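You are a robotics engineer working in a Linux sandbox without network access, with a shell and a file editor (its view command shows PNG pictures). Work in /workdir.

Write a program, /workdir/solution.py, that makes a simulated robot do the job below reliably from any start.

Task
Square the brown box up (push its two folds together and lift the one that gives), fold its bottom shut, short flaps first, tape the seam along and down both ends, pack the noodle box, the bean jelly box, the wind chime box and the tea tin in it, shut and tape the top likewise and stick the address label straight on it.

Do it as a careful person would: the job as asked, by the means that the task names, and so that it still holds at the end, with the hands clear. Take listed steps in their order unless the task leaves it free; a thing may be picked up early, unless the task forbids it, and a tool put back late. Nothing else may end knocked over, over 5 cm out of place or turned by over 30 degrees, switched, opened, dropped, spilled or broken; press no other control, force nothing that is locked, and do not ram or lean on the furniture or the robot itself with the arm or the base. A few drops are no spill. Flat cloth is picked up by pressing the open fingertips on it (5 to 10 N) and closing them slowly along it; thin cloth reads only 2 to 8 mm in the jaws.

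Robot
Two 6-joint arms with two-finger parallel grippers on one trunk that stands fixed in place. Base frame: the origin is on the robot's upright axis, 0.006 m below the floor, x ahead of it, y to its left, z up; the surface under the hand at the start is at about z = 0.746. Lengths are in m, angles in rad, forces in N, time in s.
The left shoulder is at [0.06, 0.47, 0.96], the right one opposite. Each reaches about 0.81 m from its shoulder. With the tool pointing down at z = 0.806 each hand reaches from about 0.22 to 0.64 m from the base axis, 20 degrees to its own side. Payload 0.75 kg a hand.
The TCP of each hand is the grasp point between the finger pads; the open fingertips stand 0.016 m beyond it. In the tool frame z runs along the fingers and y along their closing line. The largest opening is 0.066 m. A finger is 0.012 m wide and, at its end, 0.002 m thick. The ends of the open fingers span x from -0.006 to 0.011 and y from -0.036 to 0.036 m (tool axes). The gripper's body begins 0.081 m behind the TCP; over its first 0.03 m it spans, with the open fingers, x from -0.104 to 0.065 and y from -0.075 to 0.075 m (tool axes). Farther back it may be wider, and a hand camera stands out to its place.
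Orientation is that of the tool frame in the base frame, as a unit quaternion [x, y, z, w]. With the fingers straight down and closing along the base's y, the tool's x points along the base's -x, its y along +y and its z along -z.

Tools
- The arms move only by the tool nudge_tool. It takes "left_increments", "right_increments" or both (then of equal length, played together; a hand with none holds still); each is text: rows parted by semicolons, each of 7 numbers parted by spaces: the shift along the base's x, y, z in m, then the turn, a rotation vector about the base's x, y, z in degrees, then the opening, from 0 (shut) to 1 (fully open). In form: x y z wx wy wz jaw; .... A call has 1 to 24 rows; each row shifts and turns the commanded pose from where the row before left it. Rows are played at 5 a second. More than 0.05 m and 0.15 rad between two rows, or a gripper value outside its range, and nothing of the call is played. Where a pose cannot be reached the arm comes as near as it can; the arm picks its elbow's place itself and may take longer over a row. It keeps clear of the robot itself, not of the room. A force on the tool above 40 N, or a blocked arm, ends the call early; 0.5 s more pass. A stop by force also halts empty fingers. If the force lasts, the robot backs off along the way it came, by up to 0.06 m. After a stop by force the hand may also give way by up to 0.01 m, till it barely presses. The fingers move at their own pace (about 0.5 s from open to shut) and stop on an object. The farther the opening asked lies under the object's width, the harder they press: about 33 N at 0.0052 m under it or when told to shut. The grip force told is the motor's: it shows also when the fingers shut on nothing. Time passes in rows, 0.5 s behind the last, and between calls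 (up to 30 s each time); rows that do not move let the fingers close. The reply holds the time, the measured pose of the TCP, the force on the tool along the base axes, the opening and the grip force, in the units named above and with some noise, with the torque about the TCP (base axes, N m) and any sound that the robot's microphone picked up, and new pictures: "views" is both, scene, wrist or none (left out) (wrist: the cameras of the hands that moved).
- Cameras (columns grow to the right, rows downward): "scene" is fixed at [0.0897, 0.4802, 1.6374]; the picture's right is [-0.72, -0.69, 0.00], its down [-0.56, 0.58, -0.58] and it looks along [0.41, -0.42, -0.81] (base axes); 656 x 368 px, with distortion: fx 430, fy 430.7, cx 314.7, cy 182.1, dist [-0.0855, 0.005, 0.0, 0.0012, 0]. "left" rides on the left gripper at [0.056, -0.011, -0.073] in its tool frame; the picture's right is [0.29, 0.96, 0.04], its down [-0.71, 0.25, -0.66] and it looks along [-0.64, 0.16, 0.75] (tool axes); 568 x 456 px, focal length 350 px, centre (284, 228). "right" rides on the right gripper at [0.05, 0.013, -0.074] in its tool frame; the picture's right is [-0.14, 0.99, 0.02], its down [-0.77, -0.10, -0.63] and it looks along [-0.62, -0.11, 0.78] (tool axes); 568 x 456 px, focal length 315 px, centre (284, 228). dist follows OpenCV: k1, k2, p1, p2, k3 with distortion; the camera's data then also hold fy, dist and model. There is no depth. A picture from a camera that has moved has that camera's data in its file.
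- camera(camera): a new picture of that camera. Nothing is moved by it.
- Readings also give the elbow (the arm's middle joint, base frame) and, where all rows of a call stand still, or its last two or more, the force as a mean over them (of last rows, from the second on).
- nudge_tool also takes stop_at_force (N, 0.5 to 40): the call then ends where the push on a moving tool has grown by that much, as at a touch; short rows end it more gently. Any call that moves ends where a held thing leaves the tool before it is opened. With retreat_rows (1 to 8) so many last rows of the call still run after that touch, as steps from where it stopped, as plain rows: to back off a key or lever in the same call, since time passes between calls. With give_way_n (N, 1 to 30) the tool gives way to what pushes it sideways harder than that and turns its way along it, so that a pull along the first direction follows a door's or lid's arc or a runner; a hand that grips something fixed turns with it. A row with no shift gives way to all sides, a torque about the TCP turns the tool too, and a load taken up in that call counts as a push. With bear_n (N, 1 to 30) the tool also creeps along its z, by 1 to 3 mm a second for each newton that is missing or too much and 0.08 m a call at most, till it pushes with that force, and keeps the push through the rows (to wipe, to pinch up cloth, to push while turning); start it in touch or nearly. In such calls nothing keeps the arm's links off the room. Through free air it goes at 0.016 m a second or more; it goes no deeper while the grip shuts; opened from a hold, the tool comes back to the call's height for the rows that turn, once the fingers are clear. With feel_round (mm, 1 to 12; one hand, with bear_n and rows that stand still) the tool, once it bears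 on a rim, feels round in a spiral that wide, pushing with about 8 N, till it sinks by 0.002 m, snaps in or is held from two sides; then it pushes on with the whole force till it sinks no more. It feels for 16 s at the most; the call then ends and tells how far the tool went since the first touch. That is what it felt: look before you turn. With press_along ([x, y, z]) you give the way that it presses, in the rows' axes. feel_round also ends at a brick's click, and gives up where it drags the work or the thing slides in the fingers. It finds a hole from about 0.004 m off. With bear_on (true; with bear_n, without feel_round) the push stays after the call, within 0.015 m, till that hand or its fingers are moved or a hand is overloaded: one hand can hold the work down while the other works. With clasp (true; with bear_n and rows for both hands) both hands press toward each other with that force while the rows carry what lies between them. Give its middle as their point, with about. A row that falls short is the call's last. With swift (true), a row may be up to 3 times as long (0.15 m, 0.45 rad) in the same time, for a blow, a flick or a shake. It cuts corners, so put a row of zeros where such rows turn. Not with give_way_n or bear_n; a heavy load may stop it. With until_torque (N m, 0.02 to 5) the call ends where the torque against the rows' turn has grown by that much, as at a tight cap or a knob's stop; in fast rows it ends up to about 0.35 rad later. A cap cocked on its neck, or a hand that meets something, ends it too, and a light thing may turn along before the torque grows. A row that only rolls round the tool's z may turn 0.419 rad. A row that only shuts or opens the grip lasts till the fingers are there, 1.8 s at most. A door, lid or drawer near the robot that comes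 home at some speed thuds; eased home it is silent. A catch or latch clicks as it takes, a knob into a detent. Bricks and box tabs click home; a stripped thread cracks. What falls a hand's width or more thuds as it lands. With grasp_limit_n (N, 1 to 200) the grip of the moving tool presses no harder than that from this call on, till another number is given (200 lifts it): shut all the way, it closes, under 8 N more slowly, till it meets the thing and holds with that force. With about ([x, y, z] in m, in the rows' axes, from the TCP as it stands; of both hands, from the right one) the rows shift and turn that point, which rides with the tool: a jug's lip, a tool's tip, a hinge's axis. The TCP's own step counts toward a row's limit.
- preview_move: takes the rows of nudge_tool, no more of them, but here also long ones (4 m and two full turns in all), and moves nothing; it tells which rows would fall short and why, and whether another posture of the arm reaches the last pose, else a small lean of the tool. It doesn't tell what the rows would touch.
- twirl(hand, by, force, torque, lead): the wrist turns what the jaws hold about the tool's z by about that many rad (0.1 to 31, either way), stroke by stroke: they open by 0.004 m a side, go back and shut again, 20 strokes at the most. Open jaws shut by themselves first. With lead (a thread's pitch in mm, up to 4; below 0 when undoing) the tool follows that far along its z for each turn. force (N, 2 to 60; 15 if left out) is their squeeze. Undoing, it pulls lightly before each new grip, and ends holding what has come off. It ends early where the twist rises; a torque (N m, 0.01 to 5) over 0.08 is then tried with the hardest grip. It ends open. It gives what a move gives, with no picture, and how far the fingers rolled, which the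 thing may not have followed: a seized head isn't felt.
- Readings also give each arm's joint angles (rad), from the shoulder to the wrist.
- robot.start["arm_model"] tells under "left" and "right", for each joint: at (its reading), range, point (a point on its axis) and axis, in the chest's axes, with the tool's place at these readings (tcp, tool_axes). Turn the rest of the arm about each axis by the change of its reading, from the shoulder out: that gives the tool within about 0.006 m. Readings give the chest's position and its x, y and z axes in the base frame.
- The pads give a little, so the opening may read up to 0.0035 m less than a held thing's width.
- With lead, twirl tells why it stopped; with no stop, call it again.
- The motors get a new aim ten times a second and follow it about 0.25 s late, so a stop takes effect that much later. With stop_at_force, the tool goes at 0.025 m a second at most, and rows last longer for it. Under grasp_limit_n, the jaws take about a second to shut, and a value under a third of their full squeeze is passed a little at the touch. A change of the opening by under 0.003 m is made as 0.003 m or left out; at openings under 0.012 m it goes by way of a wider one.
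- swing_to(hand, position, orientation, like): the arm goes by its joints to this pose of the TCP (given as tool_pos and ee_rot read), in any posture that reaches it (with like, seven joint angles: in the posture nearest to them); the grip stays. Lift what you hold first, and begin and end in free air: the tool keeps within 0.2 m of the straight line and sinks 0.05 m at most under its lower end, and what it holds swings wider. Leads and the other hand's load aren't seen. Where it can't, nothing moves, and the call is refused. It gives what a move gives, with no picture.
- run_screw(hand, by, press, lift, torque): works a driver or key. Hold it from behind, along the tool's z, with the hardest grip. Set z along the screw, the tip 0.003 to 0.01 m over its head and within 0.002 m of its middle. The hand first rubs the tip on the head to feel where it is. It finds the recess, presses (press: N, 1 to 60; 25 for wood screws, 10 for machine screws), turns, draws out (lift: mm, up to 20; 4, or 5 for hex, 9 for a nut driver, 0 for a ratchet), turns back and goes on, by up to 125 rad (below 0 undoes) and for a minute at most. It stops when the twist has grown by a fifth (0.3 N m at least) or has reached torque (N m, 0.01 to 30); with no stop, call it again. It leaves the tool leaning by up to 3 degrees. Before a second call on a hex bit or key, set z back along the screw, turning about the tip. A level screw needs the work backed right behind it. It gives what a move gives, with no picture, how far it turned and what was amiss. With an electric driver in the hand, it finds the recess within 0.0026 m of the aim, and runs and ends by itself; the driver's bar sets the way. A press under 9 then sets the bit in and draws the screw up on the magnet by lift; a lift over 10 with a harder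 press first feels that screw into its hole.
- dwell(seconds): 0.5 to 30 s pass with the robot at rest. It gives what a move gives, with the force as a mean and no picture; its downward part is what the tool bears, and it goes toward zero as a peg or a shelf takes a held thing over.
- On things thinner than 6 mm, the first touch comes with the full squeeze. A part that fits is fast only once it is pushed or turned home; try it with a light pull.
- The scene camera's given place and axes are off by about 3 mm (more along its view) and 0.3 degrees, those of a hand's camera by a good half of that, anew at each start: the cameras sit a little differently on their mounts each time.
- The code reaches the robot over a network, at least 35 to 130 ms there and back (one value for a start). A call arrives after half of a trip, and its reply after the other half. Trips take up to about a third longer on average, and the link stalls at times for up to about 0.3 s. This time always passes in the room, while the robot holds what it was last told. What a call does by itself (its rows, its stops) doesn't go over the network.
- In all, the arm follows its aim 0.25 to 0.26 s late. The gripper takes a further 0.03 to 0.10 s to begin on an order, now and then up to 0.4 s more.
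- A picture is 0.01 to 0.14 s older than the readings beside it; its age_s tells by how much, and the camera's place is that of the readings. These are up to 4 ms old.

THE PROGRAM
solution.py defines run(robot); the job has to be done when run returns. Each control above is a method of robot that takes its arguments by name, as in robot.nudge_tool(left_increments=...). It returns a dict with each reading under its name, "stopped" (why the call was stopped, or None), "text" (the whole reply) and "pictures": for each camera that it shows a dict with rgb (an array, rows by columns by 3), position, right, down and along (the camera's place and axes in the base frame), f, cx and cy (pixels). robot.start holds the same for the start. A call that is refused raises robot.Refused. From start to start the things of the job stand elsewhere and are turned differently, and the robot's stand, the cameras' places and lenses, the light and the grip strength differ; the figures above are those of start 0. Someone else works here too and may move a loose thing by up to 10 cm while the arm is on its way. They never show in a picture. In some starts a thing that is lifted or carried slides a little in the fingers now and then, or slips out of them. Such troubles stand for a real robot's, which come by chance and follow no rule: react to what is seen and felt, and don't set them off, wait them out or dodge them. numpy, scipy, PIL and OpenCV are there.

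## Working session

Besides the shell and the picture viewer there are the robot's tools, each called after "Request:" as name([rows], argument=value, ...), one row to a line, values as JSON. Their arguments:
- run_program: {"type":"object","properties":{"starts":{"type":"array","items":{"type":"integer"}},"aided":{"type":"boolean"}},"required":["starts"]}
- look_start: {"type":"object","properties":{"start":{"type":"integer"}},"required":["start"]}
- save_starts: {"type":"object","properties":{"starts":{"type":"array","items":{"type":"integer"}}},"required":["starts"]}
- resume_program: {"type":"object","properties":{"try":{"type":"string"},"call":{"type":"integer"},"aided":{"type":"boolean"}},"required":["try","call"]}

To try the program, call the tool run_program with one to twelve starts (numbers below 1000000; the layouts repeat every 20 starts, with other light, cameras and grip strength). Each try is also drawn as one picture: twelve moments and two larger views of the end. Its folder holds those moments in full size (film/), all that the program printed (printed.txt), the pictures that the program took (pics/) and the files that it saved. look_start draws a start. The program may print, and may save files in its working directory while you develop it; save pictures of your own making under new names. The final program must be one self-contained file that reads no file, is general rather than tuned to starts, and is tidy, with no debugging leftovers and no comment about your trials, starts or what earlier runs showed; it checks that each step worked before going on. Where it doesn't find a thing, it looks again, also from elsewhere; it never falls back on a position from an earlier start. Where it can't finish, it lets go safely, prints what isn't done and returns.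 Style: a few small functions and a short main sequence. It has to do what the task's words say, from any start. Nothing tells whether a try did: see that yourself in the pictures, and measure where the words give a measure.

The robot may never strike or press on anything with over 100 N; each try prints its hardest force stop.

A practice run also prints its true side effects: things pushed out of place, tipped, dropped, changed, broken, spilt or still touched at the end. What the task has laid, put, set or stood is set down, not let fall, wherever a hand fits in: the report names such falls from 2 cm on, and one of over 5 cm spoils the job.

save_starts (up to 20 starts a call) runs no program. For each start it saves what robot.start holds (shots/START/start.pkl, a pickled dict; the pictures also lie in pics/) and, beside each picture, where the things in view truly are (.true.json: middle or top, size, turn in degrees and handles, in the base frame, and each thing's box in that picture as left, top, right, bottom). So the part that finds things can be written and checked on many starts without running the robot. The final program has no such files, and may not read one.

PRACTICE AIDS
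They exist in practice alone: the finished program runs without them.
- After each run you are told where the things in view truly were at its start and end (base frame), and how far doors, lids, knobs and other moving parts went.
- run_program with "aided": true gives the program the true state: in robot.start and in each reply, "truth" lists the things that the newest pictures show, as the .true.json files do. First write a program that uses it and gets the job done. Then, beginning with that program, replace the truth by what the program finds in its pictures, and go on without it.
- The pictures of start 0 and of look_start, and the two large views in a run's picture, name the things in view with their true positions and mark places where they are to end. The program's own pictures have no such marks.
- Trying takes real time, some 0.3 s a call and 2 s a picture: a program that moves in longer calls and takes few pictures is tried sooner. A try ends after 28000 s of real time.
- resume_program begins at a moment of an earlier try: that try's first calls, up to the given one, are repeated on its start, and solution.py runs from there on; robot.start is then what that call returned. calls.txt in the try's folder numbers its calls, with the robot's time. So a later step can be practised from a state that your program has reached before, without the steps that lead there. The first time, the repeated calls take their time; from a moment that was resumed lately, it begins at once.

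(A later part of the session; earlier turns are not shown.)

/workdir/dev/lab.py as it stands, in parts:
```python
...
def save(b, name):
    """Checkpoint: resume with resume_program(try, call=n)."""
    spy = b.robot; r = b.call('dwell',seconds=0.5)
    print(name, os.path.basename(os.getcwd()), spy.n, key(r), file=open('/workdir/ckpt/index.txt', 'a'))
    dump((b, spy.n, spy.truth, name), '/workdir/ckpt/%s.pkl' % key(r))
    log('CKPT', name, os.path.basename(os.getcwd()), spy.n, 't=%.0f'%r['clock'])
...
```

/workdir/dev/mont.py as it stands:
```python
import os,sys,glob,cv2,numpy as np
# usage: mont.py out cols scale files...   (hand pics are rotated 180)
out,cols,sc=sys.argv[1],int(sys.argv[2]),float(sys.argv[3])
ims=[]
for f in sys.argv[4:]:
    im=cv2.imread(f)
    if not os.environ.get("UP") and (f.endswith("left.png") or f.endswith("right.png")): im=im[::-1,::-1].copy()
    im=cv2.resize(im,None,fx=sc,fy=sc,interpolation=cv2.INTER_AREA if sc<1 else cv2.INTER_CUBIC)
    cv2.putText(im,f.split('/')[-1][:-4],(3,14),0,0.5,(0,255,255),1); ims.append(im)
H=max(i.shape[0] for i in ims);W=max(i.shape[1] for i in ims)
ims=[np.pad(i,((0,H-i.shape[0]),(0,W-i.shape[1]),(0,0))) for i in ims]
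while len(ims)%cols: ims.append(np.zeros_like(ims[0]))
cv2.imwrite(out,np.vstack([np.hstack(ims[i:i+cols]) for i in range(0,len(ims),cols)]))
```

View /workdir/tmp/ends.png

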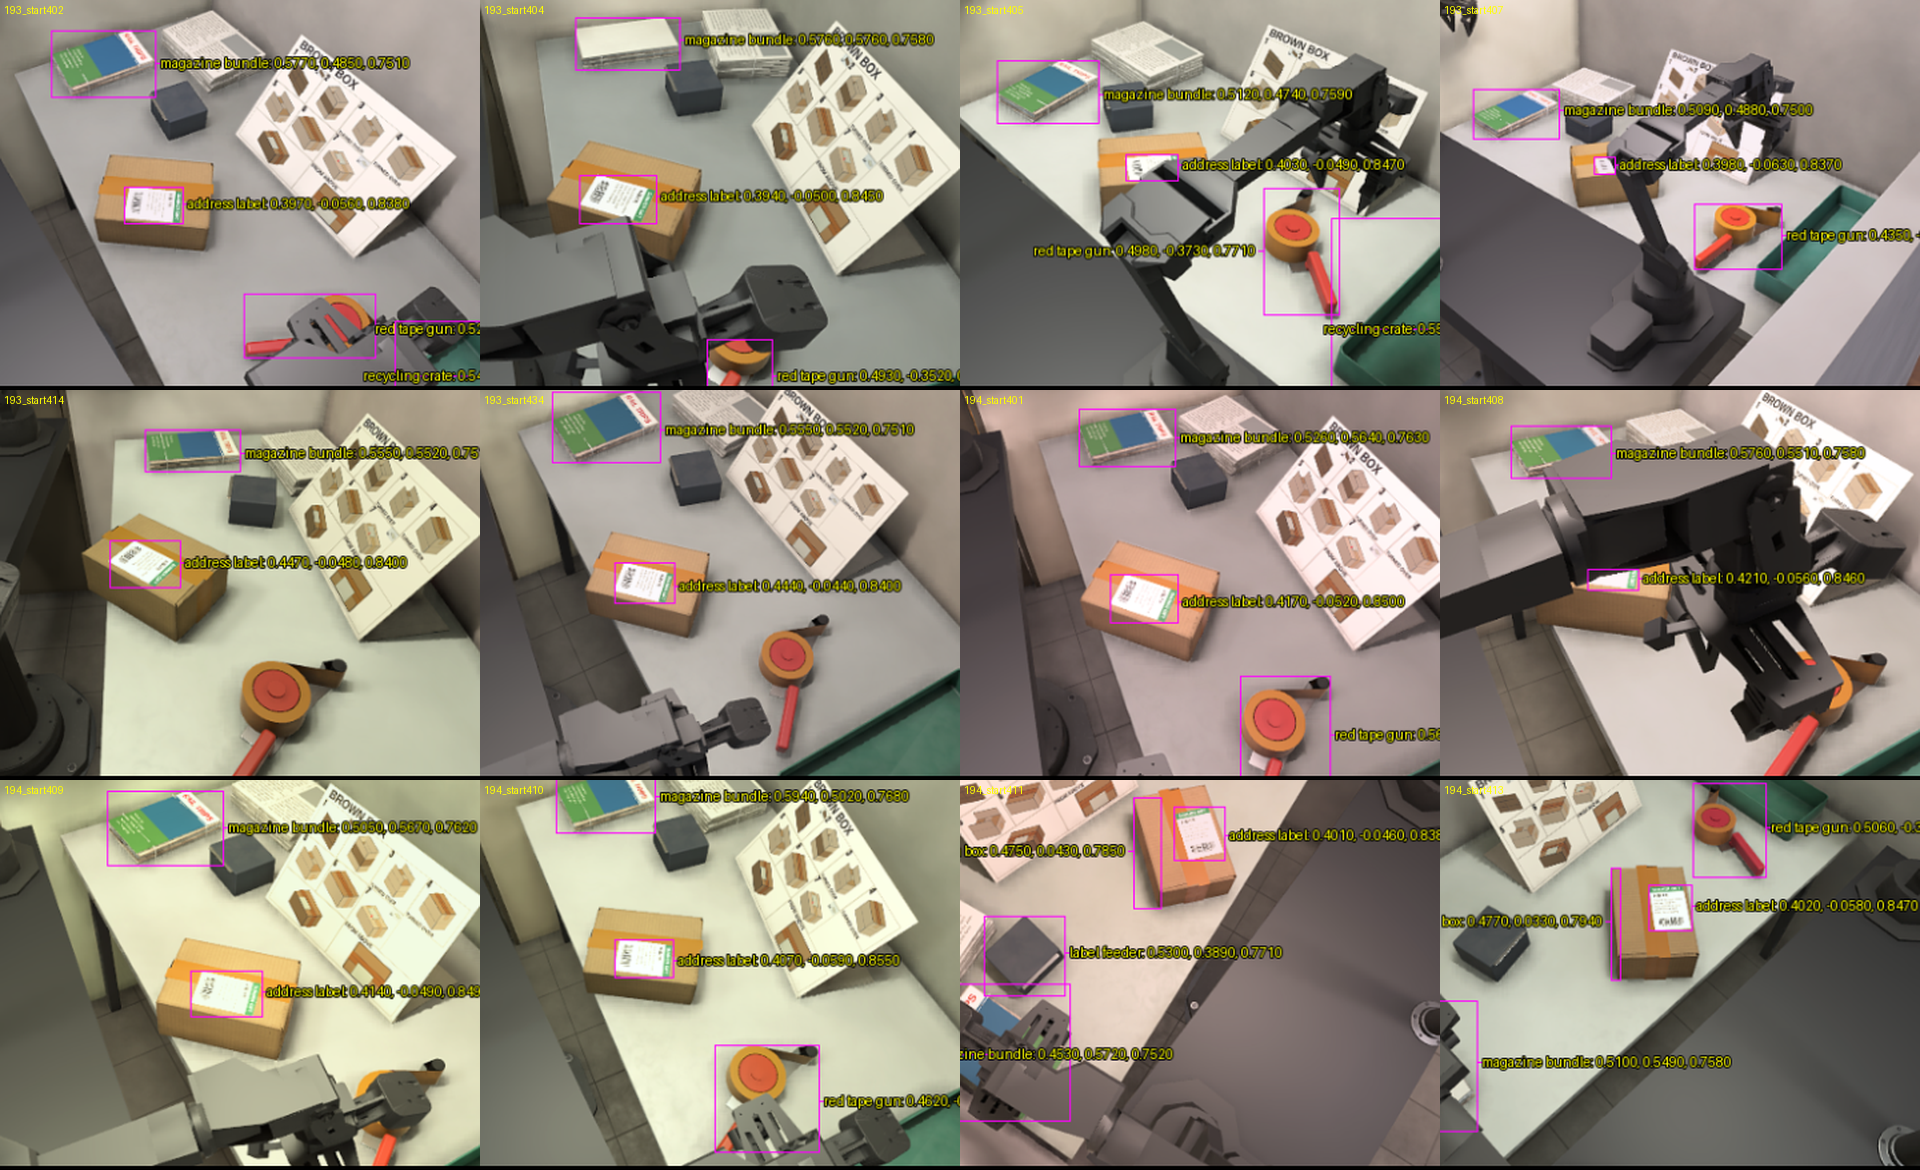

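Request:
run_program(starts=[400,403,406,412,415])

```text
start 400: the program ran to its end; ended at 1442 s after 689 calls; force stops 0; side effects: none; picture: runs/195_start400/film.png
truly, at the start (base frame, m): brown box middle [0.45, 0.071, 0.748], turned -92.0 degrees; noodle box middle [0.419, 0.25, 0.762], turned -91.0 degrees; brown box inside top [0.405, 0.073, 0.83], turned -92.0 degrees; bean jelly box middle [0.487, 0.33, 0.761], turned -90.0 degrees; wind chime box middle [0.454, 0.414, 0.773], turned -49.0 degrees; tea tin middle [0.324, -0.237, 0.781], turned -74.0 degrees; address label middle [0.608, 0.296, 0.821], turned -92.0 degrees; brown box back bottom flap middle [0.353, -0.086, 0.757], turned to 0.0 degrees (shut 90.0, open 0.0); brown box back wall middle [0.444, -0.089, 0.757], turned to 178.0 degrees (shut 90.0, open 0.0); brown box right wall middle [0.443, -0.124, 0.751], turned to 2.0 degrees (shut 90.0, open 0.0); brown box front bottom flap middle [0.358, 0.074, 0.748], turned to 0.0 degrees (shut 90.0, open 0.0); brown box left bottom flap middle [0.364, 0.109, 0.755], turned to 0.0 degrees (shut 90.0, open 0.0); brown box back top flap middle [0.535, -0.092, 0.757], turned to 0.0 degrees (shut 90.0, open 0.0); brown box left wall middle [0.451, 0.106, 0.755], turned to 2.0 degrees (shut 90.0, open 0.0); brown box right top flap middle [0.53, -0.127, 0.751], turned to -0.0 degrees (shut 90.0, open 0.0); label feeder middle [0.634, 0.295, 0.784], turned -92.0 degrees
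truly, at the end (base frame, m): brown box middle [0.469, 0.033, 0.799], turned -38.0 degrees; address label middle [0.393, -0.061, 0.851], turned -128.0 degrees; magazine bundle middle [0.534, 0.571, 0.763], turned -92.0 degrees; red tape gun middle [0.479, -0.358, 0.775], turned -4.0 degrees
truly, parts that move: brown box back bottom flap turns from 90 (shut) to 0 (open) degrees: 0 at the start, -0.7 to 90.3 on the way, 90 at the end; brown box back wall turns from 90 (shut) to 0 (open) degrees: 178 at the start, 45 to 178 on the way, 87.9 at the end; brown box right wall turns from 90 (shut) to 0 (open) degrees: 2 at the start, 2 to 135 on the way, 92.1 at the end; brown box front bottom flap turns from 90 (shut) to 0 (open) degrees: 0 at the start, -0.4 to 90.3 on the way, 90 at the end; brown box left bottom flap turns from 90 (shut) to 0 (open) degrees: 0 at the start, 0 to 147.9 on the way, 89.7 at the end; brown box back top flap turns from 90 (shut) to 0 (open) degrees: 0 at the start, -86.5 to 90.4 on the way, 90.2 at the end; brown box left wall turns from 90 (shut) to 0 (open) degrees: 2 at the start, 2 to 135 on the way, 92.1 at the end; brown box right top flap turns from 90 (shut) to 0 (open) degrees: -0 at the start, -65.2 to 101.6 on the way, 89.9 at the end

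start 403: the program ran to its end; ended at 1500 s after 728 calls; force stops 0; side effects: none; picture: runs/195_start403/film.png
truly, at the start (base frame, m): brown box middle [0.461, -0.035, 0.74], turned -94.0 degrees; noodle box middle [0.464, 0.127, 0.755], turned -101.0 degrees; brown box inside top [0.417, -0.031, 0.822], turned -94.0 degrees; bean jelly box middle [0.457, 0.249, 0.754], turned 164.0 degrees; wind chime box middle [0.372, -0.341, 0.767], turned -85.0 degrees; tea tin middle [0.586, 0.295, 0.772], turned -113.0 degrees; address label middle [0.639, 0.154, 0.814], turned -107.0 degrees; brown box back bottom flap middle [0.358, -0.187, 0.75], turned to 0.0 degrees (shut 90.0, open 0.0); brown box front bottom flap middle [0.37, -0.028, 0.74], turned to 0.0 degrees (shut 90.0, open 0.0); brown box left bottom flap middle [0.377, 0.007, 0.747], turned to 0.0 degrees (shut 90.0, open 0.0); brown box back wall middle [0.449, -0.194, 0.75], turned to 178.0 degrees (shut 90.0, open 0.0); brown box left wall middle [0.464, 0.0, 0.747], turned to 2.0 degrees (shut 90.0, open 0.0); brown box back top flap middle [0.54, -0.201, 0.75], turned to 0.0 degrees (shut 90.0, open 0.0); brown box left top flap middle [0.551, -0.006, 0.747], turned to 0.0 degrees (shut 90.0, open 0.0); brown box front top flap middle [0.552, -0.042, 0.74], turned to 0.0 degrees (shut 90.0, open 0.0)
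truly, at the end (base frame, m): brown box middle [0.489, 0.036, 0.791], turned -38.0 degrees; address label middle [0.418, -0.053, 0.844], turned -128.0 degrees
truly, parts that move: brown box back bottom flap turns from 90 (shut) to 0 (open) degrees: 0 at the start, 0 to 90.3 on the way, 90 at the end; brown box front bottom flap turns from 90 (shut) to 0 (open) degrees: 0 at the start, -0.2 to 90.3 on the way, 90 at the end; brown box left bottom flap turns from 90 (shut) to 0 (open) degrees: 0 at the start, 0 to 147.2 on the way, 89.7 at the end; brown box back wall turns from 90 (shut) to 0 (open) degrees: 178 at the start, 45 to 178 on the way, 87.9 at the end; brown box left wall turns from 90 (shut) to 0 (open) degrees: 2 at the start, 2 to 135 on the way, 92.1 at the end; brown box back top flap turns from 90 (shut) to 0 (open) degrees: 0 at the start, -88.2 to 90.4 on the way, 90.2 at the end; brown box left top flap turns from 90 (shut) to 0 (open) degrees: 0 at the start, -64.4 to 102.4 on the way, 89.9 at the end; brown box front top flap turns from 90 (shut) to 0 (open) degrees: 0 at the start, -90.2 to 90.3 on the way, 90.2 at the end

start 406: the program ran to its end; ended at 1394 s after 662 calls; force stops 0; side effects: none; picture: runs/195_start406/film.png
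truly, at the start (base frame, m): brown box middle [0.363, -0.036, 0.739], turned -68.0 degrees; noodle box middle [0.386, 0.166, 0.753], turned -102.0 degrees; brown box inside top [0.321, -0.052, 0.821], turned -68.0 degrees; bean jelly box middle [0.357, 0.266, 0.752], turned -93.0 degrees; wind chime box middle [0.487, 0.321, 0.763], turned -152.0 degrees; tea tin middle [0.29, -0.351, 0.773], turned -87.0 degrees; address label middle [0.571, 0.174, 0.813], turned -101.0 degrees; brown box back bottom flap middle [0.337, -0.218, 0.749], turned to 0.0 degrees (shut 90.0, open 0.0); brown box back wall middle [0.422, -0.184, 0.749], turned to 178.0 degrees (shut 90.0, open 0.0); brown box front bottom flap middle [0.278, -0.069, 0.739], turned to 0.0 degrees (shut 90.0, open 0.0); brown box left bottom flap middle [0.269, -0.035, 0.746], turned to 0.0 degrees (shut 90.0, open 0.0); brown box left wall middle [0.35, -0.003, 0.746], turned to 2.0 degrees (shut 90.0, open 0.0); brown box back top flap middle [0.507, -0.151, 0.749], turned to 0.0 degrees (shut 90.0, open 0.0); brown box front top flap middle [0.448, -0.002, 0.739], turned to 0.0 degrees (shut 90.0, open 0.0); brown box left top flap middle [0.431, 0.029, 0.746], turned to 0.0 degrees (shut 90.0, open 0.0); label feeder middle [0.597, 0.169, 0.775], turned -101.0 degrees
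truly, at the end (base frame, m): brown box middle [0.476, 0.038, 0.79], turned -37.0 degrees; address label middle [0.405, -0.05, 0.843], turned -126.0 degrees; magazine bundle middle [0.455, 0.465, 0.754], turned -102.0 degrees; red tape gun middle [0.517, -0.469, 0.767], turned 20.0 degrees
truly, parts that move: brown box back bottom flap turns from 90 (shut) to 0 (open) degrees: 0 at the start, 0 to 90.3 on the way, 90 at the end; brown box back wall turns from 90 (shut) to 0 (open) degrees: 178 at the start, 45 to 178 on the way, 87.9 at the end; brown box front bottom flap turns from 90 (shut) to 0 (open) degrees: 0 at the start, -0.7 to 90.3 on the way, 90 at the end; brown box left bottom flap turns from 90 (shut) to 0 (open) degrees: 0 at the start, 0 to 148.3 on the way, 89.7 at the end; brown box left wall turns from 90 (shut) to 0 (open) degrees: 2 at the start, 2 to 135 on the way, 92.1 at the end; brown box back top flap turns from 90 (shut) to 0 (open) degrees: 0 at the start, -90.4 to 90.5 on the way, 90.2 at the end; brown box front top flap turns from 90 (shut) to 0 (open) degrees: 0 at the start, -92.4 to 90.3 on the way, 90.2 at the end; brown box left top flap turns from 90 (shut) to 0 (open) degrees: 0 at the start, -64.3 to 104.1 on the way, 89.9 at the end

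start 412: the program ran to its end; ended at 1727 s after 863 calls; force stops 0; side effects: none; picture: runs/195_start412/film.png
truly, at the start (base frame, m): brown box middle [0.446, -0.034, 0.744], turned -77.0 degrees; noodle box middle [0.437, 0.189, 0.758], turned 100.0 degrees; brown box inside top [0.403, -0.044, 0.826], turned -77.0 degrees; bean jelly box middle [0.64, 0.262, 0.757], turned 151.0 degrees; wind chime box middle [0.527, 0.284, 0.768], turned 172.0 degrees; tea tin middle [0.294, -0.281, 0.777], turned -68.0 degrees; address label middle [0.639, 0.099, 0.818], turned -77.0 degrees; brown box back bottom flap middle [0.392, -0.21, 0.754], turned to 0.0 degrees (shut 90.0, open 0.0); brown box front bottom flap middle [0.357, -0.054, 0.744], turned to 0.0 degrees (shut 90.0, open 0.0); brown box left bottom flap middle [0.353, -0.019, 0.751], turned to 0.0 degrees (shut 90.0, open 0.0); brown box right bottom flap middle [0.403, -0.244, 0.747], turned to -0.0 degrees (shut 90.0, open 0.0); brown box back wall middle [0.481, -0.19, 0.754], turned to 178.0 degrees (shut 90.0, open 0.0); brown box left wall middle [0.438, 0.0, 0.751], turned to 2.0 degrees (shut 90.0, open 0.0); brown box right wall middle [0.489, -0.225, 0.747], turned to 2.0 degrees (shut 90.0, open 0.0); brown box back top flap middle [0.57, -0.17, 0.754], turned to 0.0 degrees (shut 90.0, open 0.0); brown box front top flap middle [0.535, -0.014, 0.744], turned to 0.0 degrees (shut 90.0, open 0.0)
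truly, at the end (base frame, m): brown box middle [0.469, -0.039, 0.795], turned -34.0 degrees; address label middle [0.406, -0.132, 0.847], turned -125.0 degrees; red tape gun middle [0.514, -0.446, 0.771], turned 35.0 degrees; magazine bundle middle [0.564, 0.451, 0.759], turned -103.0 degrees
truly, parts that move: brown box back bottom flap turns from 90 (shut) to 0 (open) degrees: 0 at the start, -0.4 to 90.3 on the way, 90 at the end; brown box front bottom flap turns from 90 (shut) to 0 (open) degrees: 0 at the start, -1.7 to 90.3 on the way, 90 at the end; brown box left bottom flap turns from 90 (shut) to 0 (open) degrees: 0 at the start, 0 to 148 on the way, 89.7 at the end; brown box right bottom flap turns from 90 (shut) to 0 (open) degrees: -0 at the start, -0.1 to 147.7 on the way, 89.7 at the end; brown box back wall turns from 90 (shut) to 0 (open) degrees: 178 at the start, 45 to 178 on the way, 87.9 at the end; brown box left wall turns from 90 (shut) to 0 (open) degrees: 2 at the start, 2 to 135 on the way, 92.1 at the end; brown box right wall turns from 90 (shut) to 0 (open) degrees: 2 at the start, 2 to 135 on the way, 92.1 at the end; brown box back top flap turns from 90 (shut) to 0 (open) degrees: 0 at the start, -91.3 to 90.5 on the way, 90.2 at the end

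start 415: the program ran to its end; ended at 1443 s after 736 calls; force stops 0; side effects: none; picture: runs/195_start415/film.png
truly, at the start (base frame, m): brown box middle [0.404, 0.101, 0.75], turned -90.0 degrees; noodle box middle [0.326, 0.408, 0.763], turned -26.0 degrees; brown box inside top [0.359, 0.101, 0.831], turned -90.0 degrees; bean jelly box middle [0.367, 0.27, 0.762], turned 86.0 degrees; wind chime box middle [0.507, 0.436, 0.773], turned -164.0 degrees; tea tin middle [0.297, -0.213, 0.783], turned -79.0 degrees; address label middle [0.553, 0.331, 0.823], turned -90.0 degrees; brown box back bottom flap middle [0.313, -0.059, 0.759], turned to 0.0 degrees (shut 90.0, open 0.0); brown box back wall middle [0.404, -0.059, 0.759], turned to 178.0 degrees (shut 90.0, open 0.0); brown box right wall middle [0.404, -0.095, 0.752], turned to 2.0 degrees (shut 90.0, open 0.0); brown box front bottom flap middle [0.312, 0.1, 0.75], turned to 0.0 degrees (shut 90.0, open 0.0); brown box left bottom flap middle [0.316, 0.136, 0.756], turned to 0.0 degrees (shut 90.0, open 0.0); brown box back top flap middle [0.495, -0.059, 0.759], turned to 0.0 degrees (shut 90.0, open 0.0); brown box left wall middle [0.403, 0.136, 0.756], turned to 2.0 degrees (shut 90.0, open 0.0); brown box right top flap middle [0.491, -0.094, 0.752], turned to -0.0 degrees (shut 90.0, open 0.0); brown box front top flap middle [0.495, 0.101, 0.75], turned to 0.0 degrees (shut 90.0, open 0.0)
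truly, at the end (base frame, m): brown box middle [0.473, 0.03, 0.8], turned -38.0 degrees; address label middle [0.401, -0.059, 0.853], turned -129.0 degrees; magazine bundle middle [0.469, 0.604, 0.765], turned -90.0 degrees; red tape gun middle [0.449, -0.311, 0.777], turned 34.0 degrees; recycling crate middle [0.57, -0.539, 0.781], turned -90.0 degrees; label feeder middle [0.579, 0.331, 0.785], turned -90.0 degrees
truly, parts that move: brown box back bottom flap turns from 90 (shut) to 0 (open) degrees: 0 at the start, -0.1 to 90.3 on the way, 90 at the end; brown box back wall turns from 90 (shut) to 0 (open) degrees: 178 at the start, 45 to 178 on the way, 87.9 at the end; brown box right wall turns from 90 (shut) to 0 (open) degrees: 2 at the start, 2 to 135 on the way, 92.1 at the end; brown box front bottom flap turns from 90 (shut) to 0 (open) degrees: 0 at the start, 0 to 90.3 on the way, 90 at the end; brown box left bottom flap turns from 90 (shut) to 0 (open) degrees: 0 at the start, 0 to 147.5 on the way, 89.7 at the end; brown box back top flap turns from 90 (shut) to 0 (open) degrees: 0 at the start, -90.2 to 90.5 on the way, 90.2 at the end; brown box left wall turns from 90 (shut) to 0 (open) degrees: 2 at the start, 2 to 135 on the way, 92.1 at the end; brown box right top flap turns from 90 (shut) to 0 (open) degrees: -0 at the start, -65.9 to 104.9 on the way, 89.9 at the end
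```

```bash
cd /workdir && wc -c runs/195_*/printed.txt; cat src/h_tape.py; for r in 400 412; do ls runs/195_start$r/pics | grep -v json | sort -n | sed 's/.png//; s/_left/L/; s/_right/R/; s/_scene/S/' | tr '\n' ' '; echo; done
```

```text
0 runs/195_start400/printed.txt
0 runs/195_start403/printed.txt
0 runs/195_start406/printed.txt
0 runs/195_start412/printed.txt
0 runs/195_start415/printed.txt
0 total
# ---------------------------------------------------------------- taping

DOWN_ENDS = 0.049  # how far the roller goes down each end
ON_ENDS = 4.5  # how hard it presses there; more would push the box away
CANT = 0.035  # of the roller on the ends, which keeps the gun's side plate off the card


def way_to_lift(bench, gun):
    return bench.right.choose(lambda opening, spin: lifting(bench, gun, spin), bench.loose(GUN), opening=[0.04],
                              spin=(180, 175, 185, 170, 190))


def swing_up(q):
    """Postures from q to one in which the hand points level and the gun cannot sag. At first its nose rises straight up."""
    return [q, vec(q[0] + 0.9, -0.1, 1.6, -1.4, 1.6, q[5]), vec(0.3, -0.1, 1.6, -1.4, -0.6, q[5])]


def check_gun(bench, from_left=False):
    """See how the gun sits in the fingers, since it may have slid or sagged in them."""
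    def held(values):
        return gun.moved(TIP @ slight(values) @ inv(grasp(hold_on(gun, 180), 0) @ TIP))

    def blocks_of(values):
        return [block.moved(arm.at @ held(values).T) for block in (ROLL, HANDLE, ROLLER)]

    arm, gun, views = bench.right, bench.things[GUN], [bench.snap(bench.right)]
    hidden = [views[0].cover([span(arm.at @ TIP, (-0.007, -0.02, -0.024), (0.015, 0.02, 0.021)).corners]) > 0]
    if from_left:
        views.append(bench.snap(bench.left))
        hidden.append(views[1].hidden(bench.carton(), cargo=False))
    doubt = vec(0.008, 0.001, 0.002, 0.01, 0.1, 0.03)
    result = best_fit(fit(views, blocks_of, vec(0.003, 0, 0, 0, sag, 0), doubt, GUN.colour, hidden, (40, 20, 10, 5, 3))
                      for sag in (0, -0.2, -0.45))
    if result.share < 0.3:
        raise Missed("the tape gun does not sit well in the fingers")
    arm.carry(held(result.values * (1, 0, 1, 0, 1, 0)))


def take_gun(bench):
    """Pick the gun up. Where it lies too far off, or awry after slipping from the fingers, it is first slid to a better place."""
    gun, place = bench.find(GUN), bench.gun_place
    if too_far(bench, gun) > 0.02:
        clear_gun(bench)
    if place and max(apart(gun.T, place.T) / (0.05, 0.15)) > 1:
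        slide_gun(bench, [place.T])
    make_room(bench, gun_lane(bench), GOODS)
    arm, plan = bench.right, way_to_lift(bench, bench.things[GUN])
    take(bench, arm, GUN, plan)
    bench.go(arm, *plan.way[2:], speed=0.06)
    for posture in swing_up(arm.goal)[1:]:
        bench.travel(arm, posture, [])
    check_gun(bench)


def put_gun(bench):
    arm, plan = bench.right, way_to_lift(bench, bench.gun_place)
    postures = swing_up(arm.follow(plan.way, plan.q)[-1])
    bench.reach(arm, plan._replace(q=postures.pop(), cost=0))
    for posture in postures[::-1]:
        bench.travel(arm, posture, [])
    with suppress(Blocked):
        bench.go(arm, *(raised(T, 0.008) for T in plan.way[:0:-1]), plan.way[1], speed=0.06)
    release(bench, arm, plan.way[1], plan.opening)
    bench.go(arm, plan.way[0])
    note_gun_moved(bench)


def hold_beside_seam(bench):
    """Move the left hand from astride the seam to the edge of the box, where the gun can pass it."""
    def way_of(opening, bearing, lean):
        T = tip_at(box.T @ level(-0.01, 0.066, TOP + 0.002, bearing), (0, 0, 0), (-sin(lean), 0, -cos(lean)), -Y)
        return [raised(T, 0.025), T]

    arm, box = bench.left, bench.box
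    lane = span(box.T, (-0.4, -0.2, 0), (0.2, 0.045, 0.4))
    plan = arm.choose(way_of, [lane], opening=[0], bearing=(135, 125, 145, 115), lean=(42, 50, 58))
    bench.go(arm, raised(arm.at, 0.025), speed=0.06)
    arm.opening = plan.opening
    bench.travel(arm, plan.q, bench.carton())
    hold_down(bench, plan.way[1])


def twist_under(torque, squeeze):
    """How far the gun's handle turns between the fingers, which it pries apart."""
    twists = np.arange(20)
    return np.interp(torque, squeeze * (0.025 + 0.022 * sin(twists)) / cos(twists) ** 2, twists)


def run_tape(bench):
    """Roll the tape up the far end, along the seam and down the near end, roll back over that end, and part it."""
    def on_box(x, z, side, lean, force, gap=0.0, twist=0.0):
        """The tool pose, the push and the roller's place in the tool frame. The side is 0 on the far end and 90 on top."""
        outward = vec(cos(side), 0, sin(side))
        middle = vec(x, 0, TOP + z) + (ROLLER.size[0] / 2 + gap) * outward
        roller = box.T @ pointing(middle, -Y - CANT * cos(side) * X, X) @ turn(Z, lean)
        T = roller @ inv(arm.held.T @ ROLLER.T) @ TIP @ turn(Z, twist) @ inv(TIP)
        return T, -force * box.T[:3, :3] @ outward, (inv(T) @ roller)[:3, 3]

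    def roll(stages):
        """Go through the stages, and lead on where the tape's drag keeps the roller from the last one."""
        (T, push, point), (before, _, start) = on_box(*stages[-1]), on_box(*stages[-2])
        ahead, lead = unit(apply(T, point) - apply(before, start)), 0.0
        for _ in range(3):
            bench.go(arm, *(shift(lead * ahead) @ arm.pressing(*on_box(*stage)) for stage in stages), speed=0.03)
            lag = (apply(T, point) - apply(arm.at, point)) @ ahead
            if lag < (0.012 if push.any() and ahead[2] < -0.9 else 0.005):
                return
            lead, stages = min(lead + lag, 0.02), stages[-1:]
        if lag > 0.02:
            raise Trouble("the tape gun is stuck")

    def up(lean):
        twist = max(twist_under(0.172 * ON_ENDS, arm.squeeze), 5)
        return [[(END, 0.05, 0, lean, 0, 0.03), (END, -DOWN_ENDS, 0, lean, 0, 0.02), (END, -DOWN_ENDS, 0, lean, 0, 0.008)],
                [(END, z, 0, lean, ON_ENDS, 0, twist) for z in [-DOWN_ENDS] * 3 + [-0.027, -0.005]],
                [(END, 0, 0, lean, 0), (END, 0.022, 0, lean, 0)]]

    def onto(inset):
        return [(END - inset + 0.007, 0, 90, 2, 0, 0.008), (END - inset, 0, 90, 2, 0, 0.005), (END - inset, 0, 90, 2, 9)]

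    def lands(inset):
        """Whether the roller comes down on the top, and not beyond its edge."""
        roll(onto(inset)[:2])
        bench.go(arm, arm.pressing(*on_box(*onto(inset)[2])), speed=0.03)
        height = (inv(box.T) @ arm.at @ arm.held.T @ ROLLER.T)[2, 3] - TOP
        print("landed", height)
        if height < 0.003:
            roll(up(2)[-1])
        return height >= 0.003

    def along(lean):
        twist = -twist_under(0.28 + 0.178 * cos(lean - 11) * ON_ENDS, arm.squeeze)
        return [[(0.03, 0, 90, 3, 11), (-0.03, 0, 90, 12, 11), (-0.075, 0, 90, 24, 10), (0.006 - END, 0, 90, 36, 8)],
                [(0.002 - END, 0, 90, 45, 1), (-END, 0, 135, lean, 0, 0.008), (-END, -0.021, 180, lean, 0, 0.012)],
                [(-END, -0.021, 180, lean, ON_ENDS)] * 2 + [(-END, z, 180, lean, ON_ENDS, 0, twist) for z in (-0.03, -DOWN_ENDS)],
                [(-END, z, 180, lean, ON_ENDS, 0, twist) for z in (-DOWN_ENDS, -0.015)],
                [(-END, -0.015, 180, lean, 0, 0.02), (-END, 0.08, 180, 30, 0, 0.05)]]

    def way_of(opening, far, near):
        return [arm.pressing(*on_box(*stage)) for stage in sum(up(far) + [onto(0.01)] + along(near), [])]

    arm, box = bench.right, bench.box
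    plan = arm.choose(way_of, bench.room(), opening=[0], far=(-3, -10, -20), near=(78, 72, 67, 62, 58, 54))
    bench.reach(arm, plan)
    check_gun(bench, from_left=True)
    for stages in up(plan.choice["far"]):
        roll(stages)
    check_gun(bench, from_left=True)
    if not any(map(lands, (0.012, 0.02, 0.03))):
        raise Trouble("the tape gun does not get onto the box")
    roll([(0.085, 0, 90, 1, 10), (0.075, 0, 90, 0, 11)])
    hold_beside_seam(bench)
    for stages in along(plan.choice["near"]):
        roll(stages)


def is_taped(bench):
    """Whether tape is seen all along the seam and well down both ends."""
    def share(views, points):
        grid = apply(box.T, [points + y * Y for y in (-0.045, -0.008, 0.008, 0.045)])
        colours = np.log([sample(np.where(view.hidden()[..., None], np.nan, cv2.blur(view.rgb, (3, 3))), view.project(grid)) + 9
                          for view in views])
        contrast = np.linalg.norm(colours[:, [1, 2]].mean(1) - colours[:, [0, 3]].mean(1), axis=2)
        print(np.fmax.reduce(contrast).round(2))
        return np.mean(np.fmax.reduce(contrast) > 0.08)

    box, shares, views = bench.find_box(), [], []
    for arm, side in zip(bench.arms, (-20, 85)):
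        end = vec(arm.sign * END, 0, TOP)
        views.append(bench.look(arm, apply(box.T, end * 0.6), side, 40, 0.32))
        shares.append(share(views[-1:], np.linspace(end - 0.014 * Z, end - 0.04 * Z, 8)))
    return min(*shares, share(views, np.linspace((-0.105, 0, TOP), (0.105, 0, TOP), 22))) > 0.93


def tape_seam(bench):
    again(bench, take_gun)
    run_tape(bench)
    bench.go(bench.left, raised(bench.left.at, 0.04))
    bench.left.busy = False
    try:
        put_gun(bench)
    except Missed:
        let_go(bench, bench.right)
    if not is_taped(bench):
        raise Trouble("the tape does not lie all along the seam")


000L 000R 000S 006L 009L 013L 016L 020L 023L 028R 032R 035R 039R 042R 046S 050L 052S 056L 060L 063L 066S 070L 075R 077S 080R 084R 088R 090S 094R 099R 102R 108R 119R 122R 126R 129R 135R 149L 153L 159L 193L 196R 198S 218L 221R 223S 232L 236R 238S 248L 251R 253S 265L 268R 270S 279R 281S 284R 287R 293R 303R 309R 311L 316R 318L 350R 353R 356L 359R 361S 364L 367R 374L 377R 379S 387L 390R 392S 405L 409R 411S 422L 425R 427S 436L 439R 441S 444L 447L 452L 469L 472L 475R 477S 480L 483L 488L 500L 503L 507R 509S 512L 515L 521L 535L 538L 541R 543S 546R 549R 555R 570R 573L 576R 578S 598R 600S 603R 606R 612R 623R 628R 631L 636R 638L 668R 671R 674L 677R 679S 682L 685R 688L 691L 702R 721L 724R 726S 729R 
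000L 000R 000S 006L 009L 013L 016L 020L 023L 028R 032R 035R 039R 042R 046S 050L 052S 055L 059L 062L 065S 068L 075R 077S 080R 085R 088R 091S 095R 100R 103R 109R 144L 148R 150S 153L 156L 162L 193L 196R 198S 207L 212R 214S 224L 228R 230S 242L 245R 247S 256R 258S 261R 264R 268R 278R 281R 283L 289R 291L 324R 327R 330L 333R 335S 338L 341R 352L 355R 358S 361L 364L 367L 370L 373L 376L 380R 383R 386R 389R 393R 396S 405R 407S 410R 413R 418R 427R 430R 432L 437R 439L 472R 475R 478L 481R 483S 486L 489R 496L 499R 501S 508L 511R 513S 527L 530R 532S 543L 546R 548S 557L 560R 562S 565L 568L 573L 589L 592L 596R 598S 601L 604L 609L 623L 626L 629R 631S 634L 637L 642L 653L 656L 662L 675L 678L 681R 683S 686R 689R 694R 707R 710L 713R 715S 735R 737S 740R 743R 749R 758R 761R 763L 768R 770L 799R 802R 806L 809R 811S 814L 817R 823L 826R 828S 831L 834L 847R 852R 872L 875R 877S 880R 883R 886R 892R 902R 905R 
```

```bash
cd /workdir && cat > dev/proof.py <<'EOF'
"""proof.py OUT RUNDIR... : per run, the hand cameras' views of both tapes, the packed box and the label"""
import sys, re, glob, os
from PIL import Image, ImageDraw
W,H=325,261
runs=sys.argv[2:]
out=Image.new('RGB',(W*6,H*len(runs)))
for i,r in enumerate(runs):
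    fs=sorted(glob.glob(r+'/pics/*.png'),key=lambda f:int(os.path.basename(f).split('_')[0]))
    s=''.join(os.path.basename(f).split('_')[1][0].upper() for f in fs)
    ms=list(re.finditer('RLRLR+?(LRS)+?LR(?!S)',s))
    pick=[]
    if ms:
        a,b=ms[0],ms[-1]
        k=s.rfind('LRS',0,b.start())
        pick=[fs[a.end()-2],fs[a.end()-1],fs[k+1],fs[b.end()-2],fs[b.end()-1],fs[s.rfind('LRS')+1]]
    print(r,len(ms))
    for j,f in enumerate(pick):
        im=Image.open(f).convert('RGB'); im=im.crop((84,40,484,361)).resize((W,H),Image.LANCZOS)
        ImageDraw.Draw(im).text((3,3),r[-3:]+' '+os.path.basename(f),fill=(255,255,0))
        out.paste(im,(j*W,i*H))
out.save(sys.argv[1])
EOF
python3 dev/proof.py tmp/proof195.png runs/195_start*
```

```text
runs/195_start400 2
runs/195_start403 2
runs/195_start406 2
runs/195_start412 3
runs/195_start415 2
```

View /workdir/tmp/proof195.png

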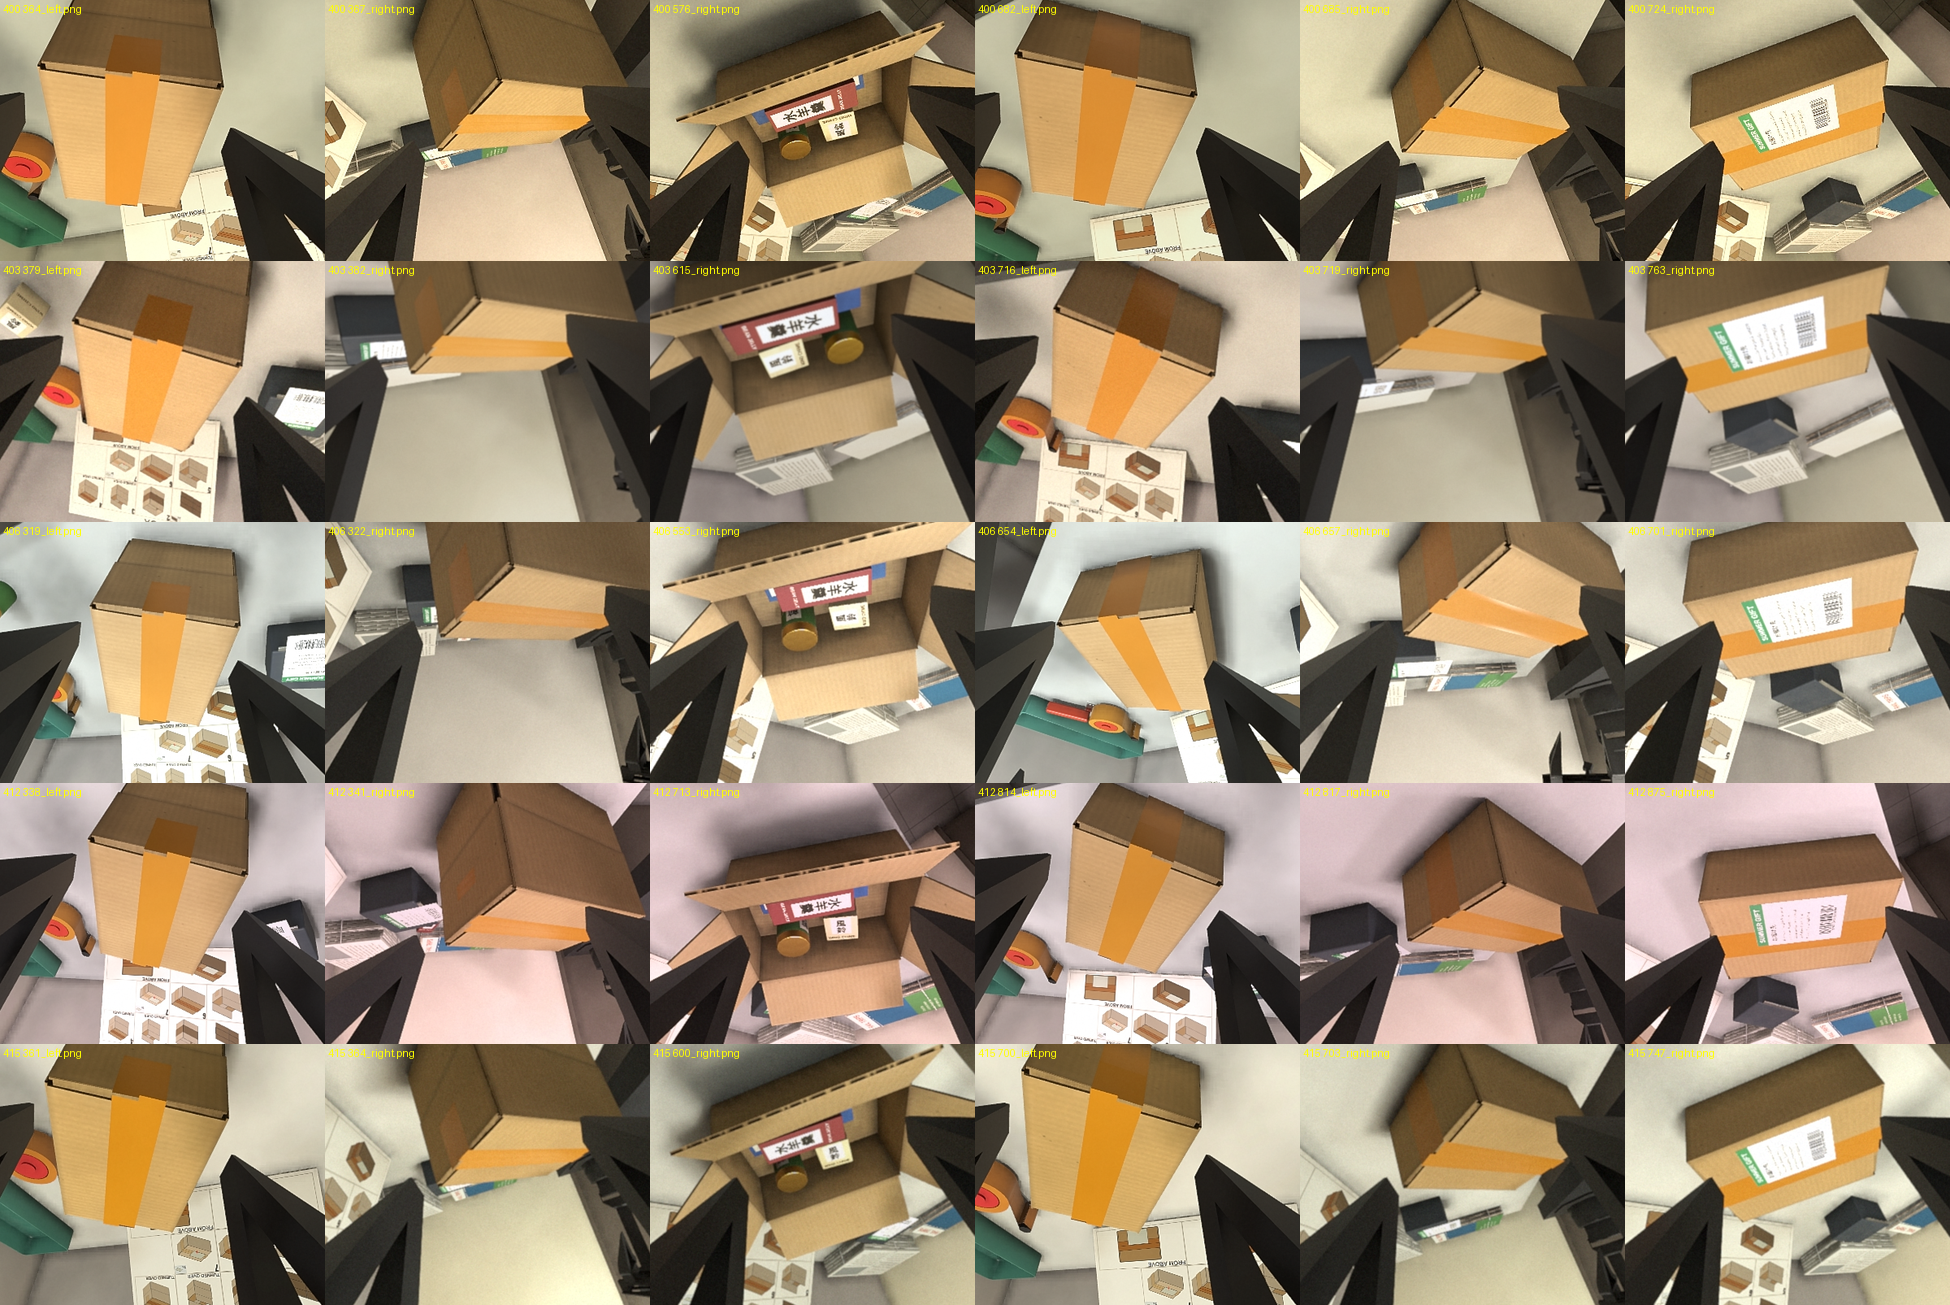

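```bash
cd /workdir && P=runs/195_start412/pics; python3 dev/mont.py tmp/m.png 3 1.0 $P/283_left.png $P/291_left.png $P/341_right.png $P/281_right.png $P/486_left.png $P/489_right.png; sed -n 258,300p runs/195_start412/calls.txt | awk '{printf "%s:%s:%s ", $1,$2,substr($4,1,3)}'
```

```text
(no output)
```

View /workdir/tmp/m.png

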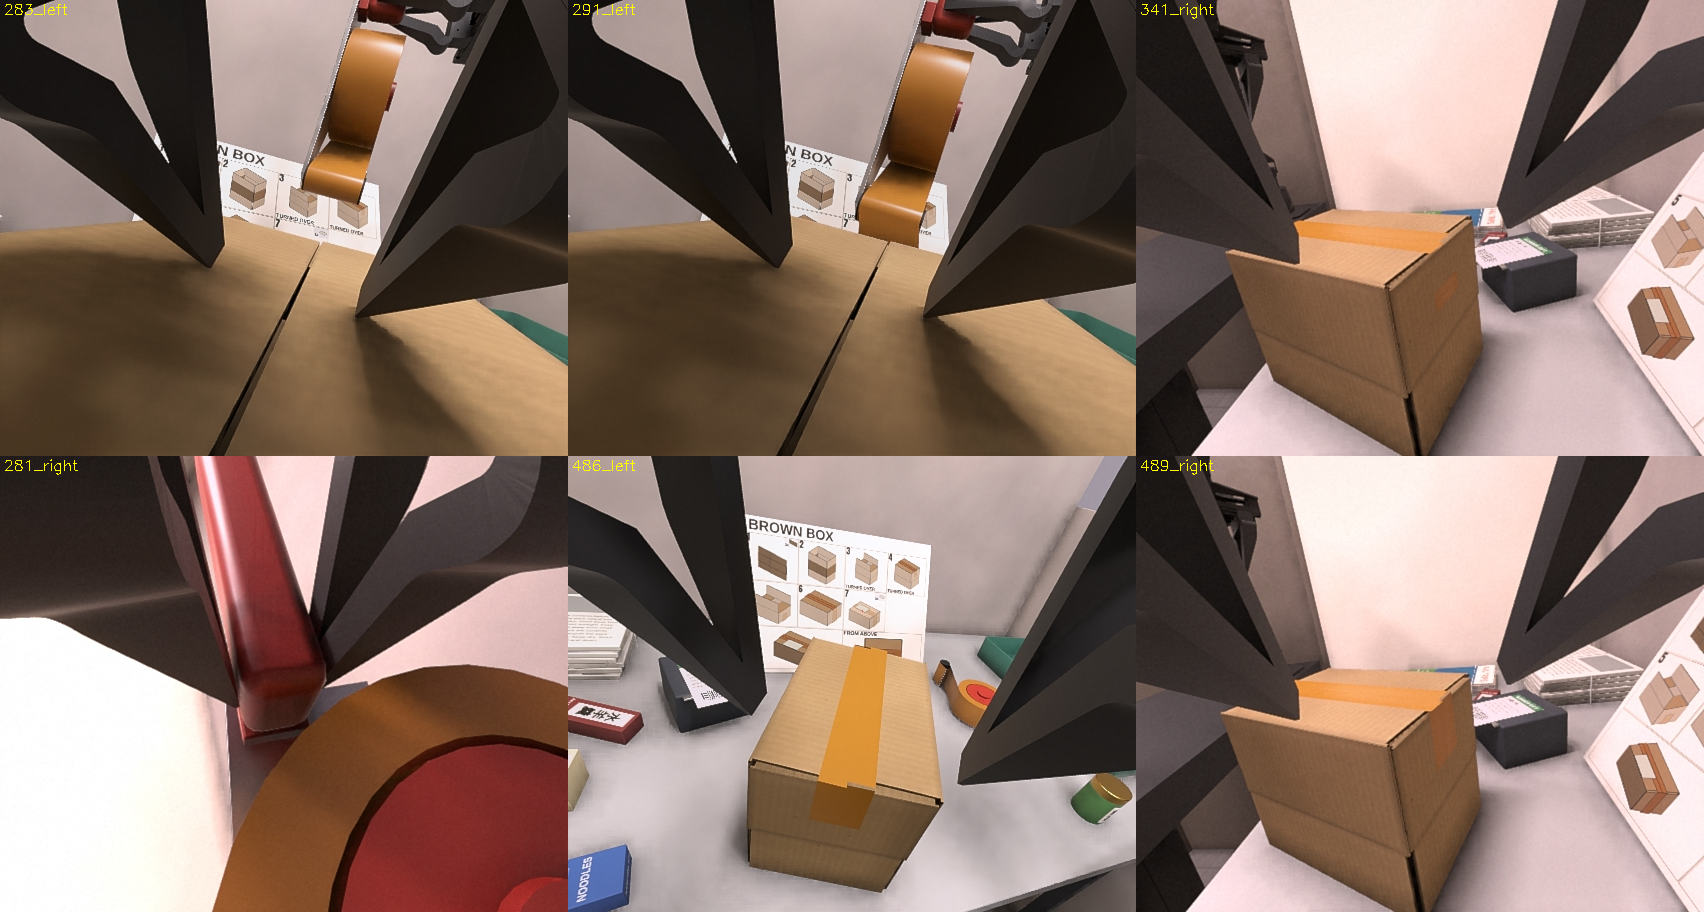

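Request:
run_program(starts=[416,417,418,419])

```text
start 416: the simulator could not run this start; take another

start 417: the simulator could not run this start; take another

start 418: the simulator could not run this start; take another

start 419: the simulator could not run this start; take another
```

```bash
cd /workdir; ls runs | tail -8; for d in runs/196_*; do echo $d; ls $d; tail -3 $d/printed.txt; tail -2 $d/calls.txt; done 2>&1 | head -40; free -g; nproc; ps aux --sort=-%mem | head -5 | cut -c1-160; cmp solution.py runs/195_start400/solution.py && echo same
```

```text
195_start403
195_start406
195_start412
195_start415
196_start416
196_start417
196_start418
196_start419
runs/196_start416
pics
printed.txt
solution.py
tail: cannot open 'runs/196_start416/calls.txt' for reading: No such file or directory
runs/196_start417
pics
printed.txt
solution.py
tail: cannot open 'runs/196_start417/calls.txt' for reading: No such file or directory
runs/196_start418
pics
printed.txt
solution.py
tail: cannot open 'runs/196_start418/calls.txt' for reading: No such file or directory
runs/196_start419
pics
printed.txt
solution.py
tail: cannot open 'runs/196_start419/calls.txt' for reading: No such file or directory
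               total        used        free      shared  buff/cache   available
Mem:               3           0           3           0           0           3
Swap:              0           0           0
2
USER       PID %CPU %MEM    VSZ   RSS TTY      STAT START   TIME COMMAND
root         1  0.8  0.3  64692 12568 ?        S<Ll 20:52   0:36 /process_api --firecracker-init --addr 0.0.0.0:2024 --max-ws-buffer-size 32768 --block-local-co
agent     6342  0.0  0.1   5652  4648 ?        Ss   21:03   0:00 bash /dev/fd/3
agent     6922  0.0  0.1   7112  4236 ?        R    22:00   0:00 ps aux --sort=-%mem
same
```

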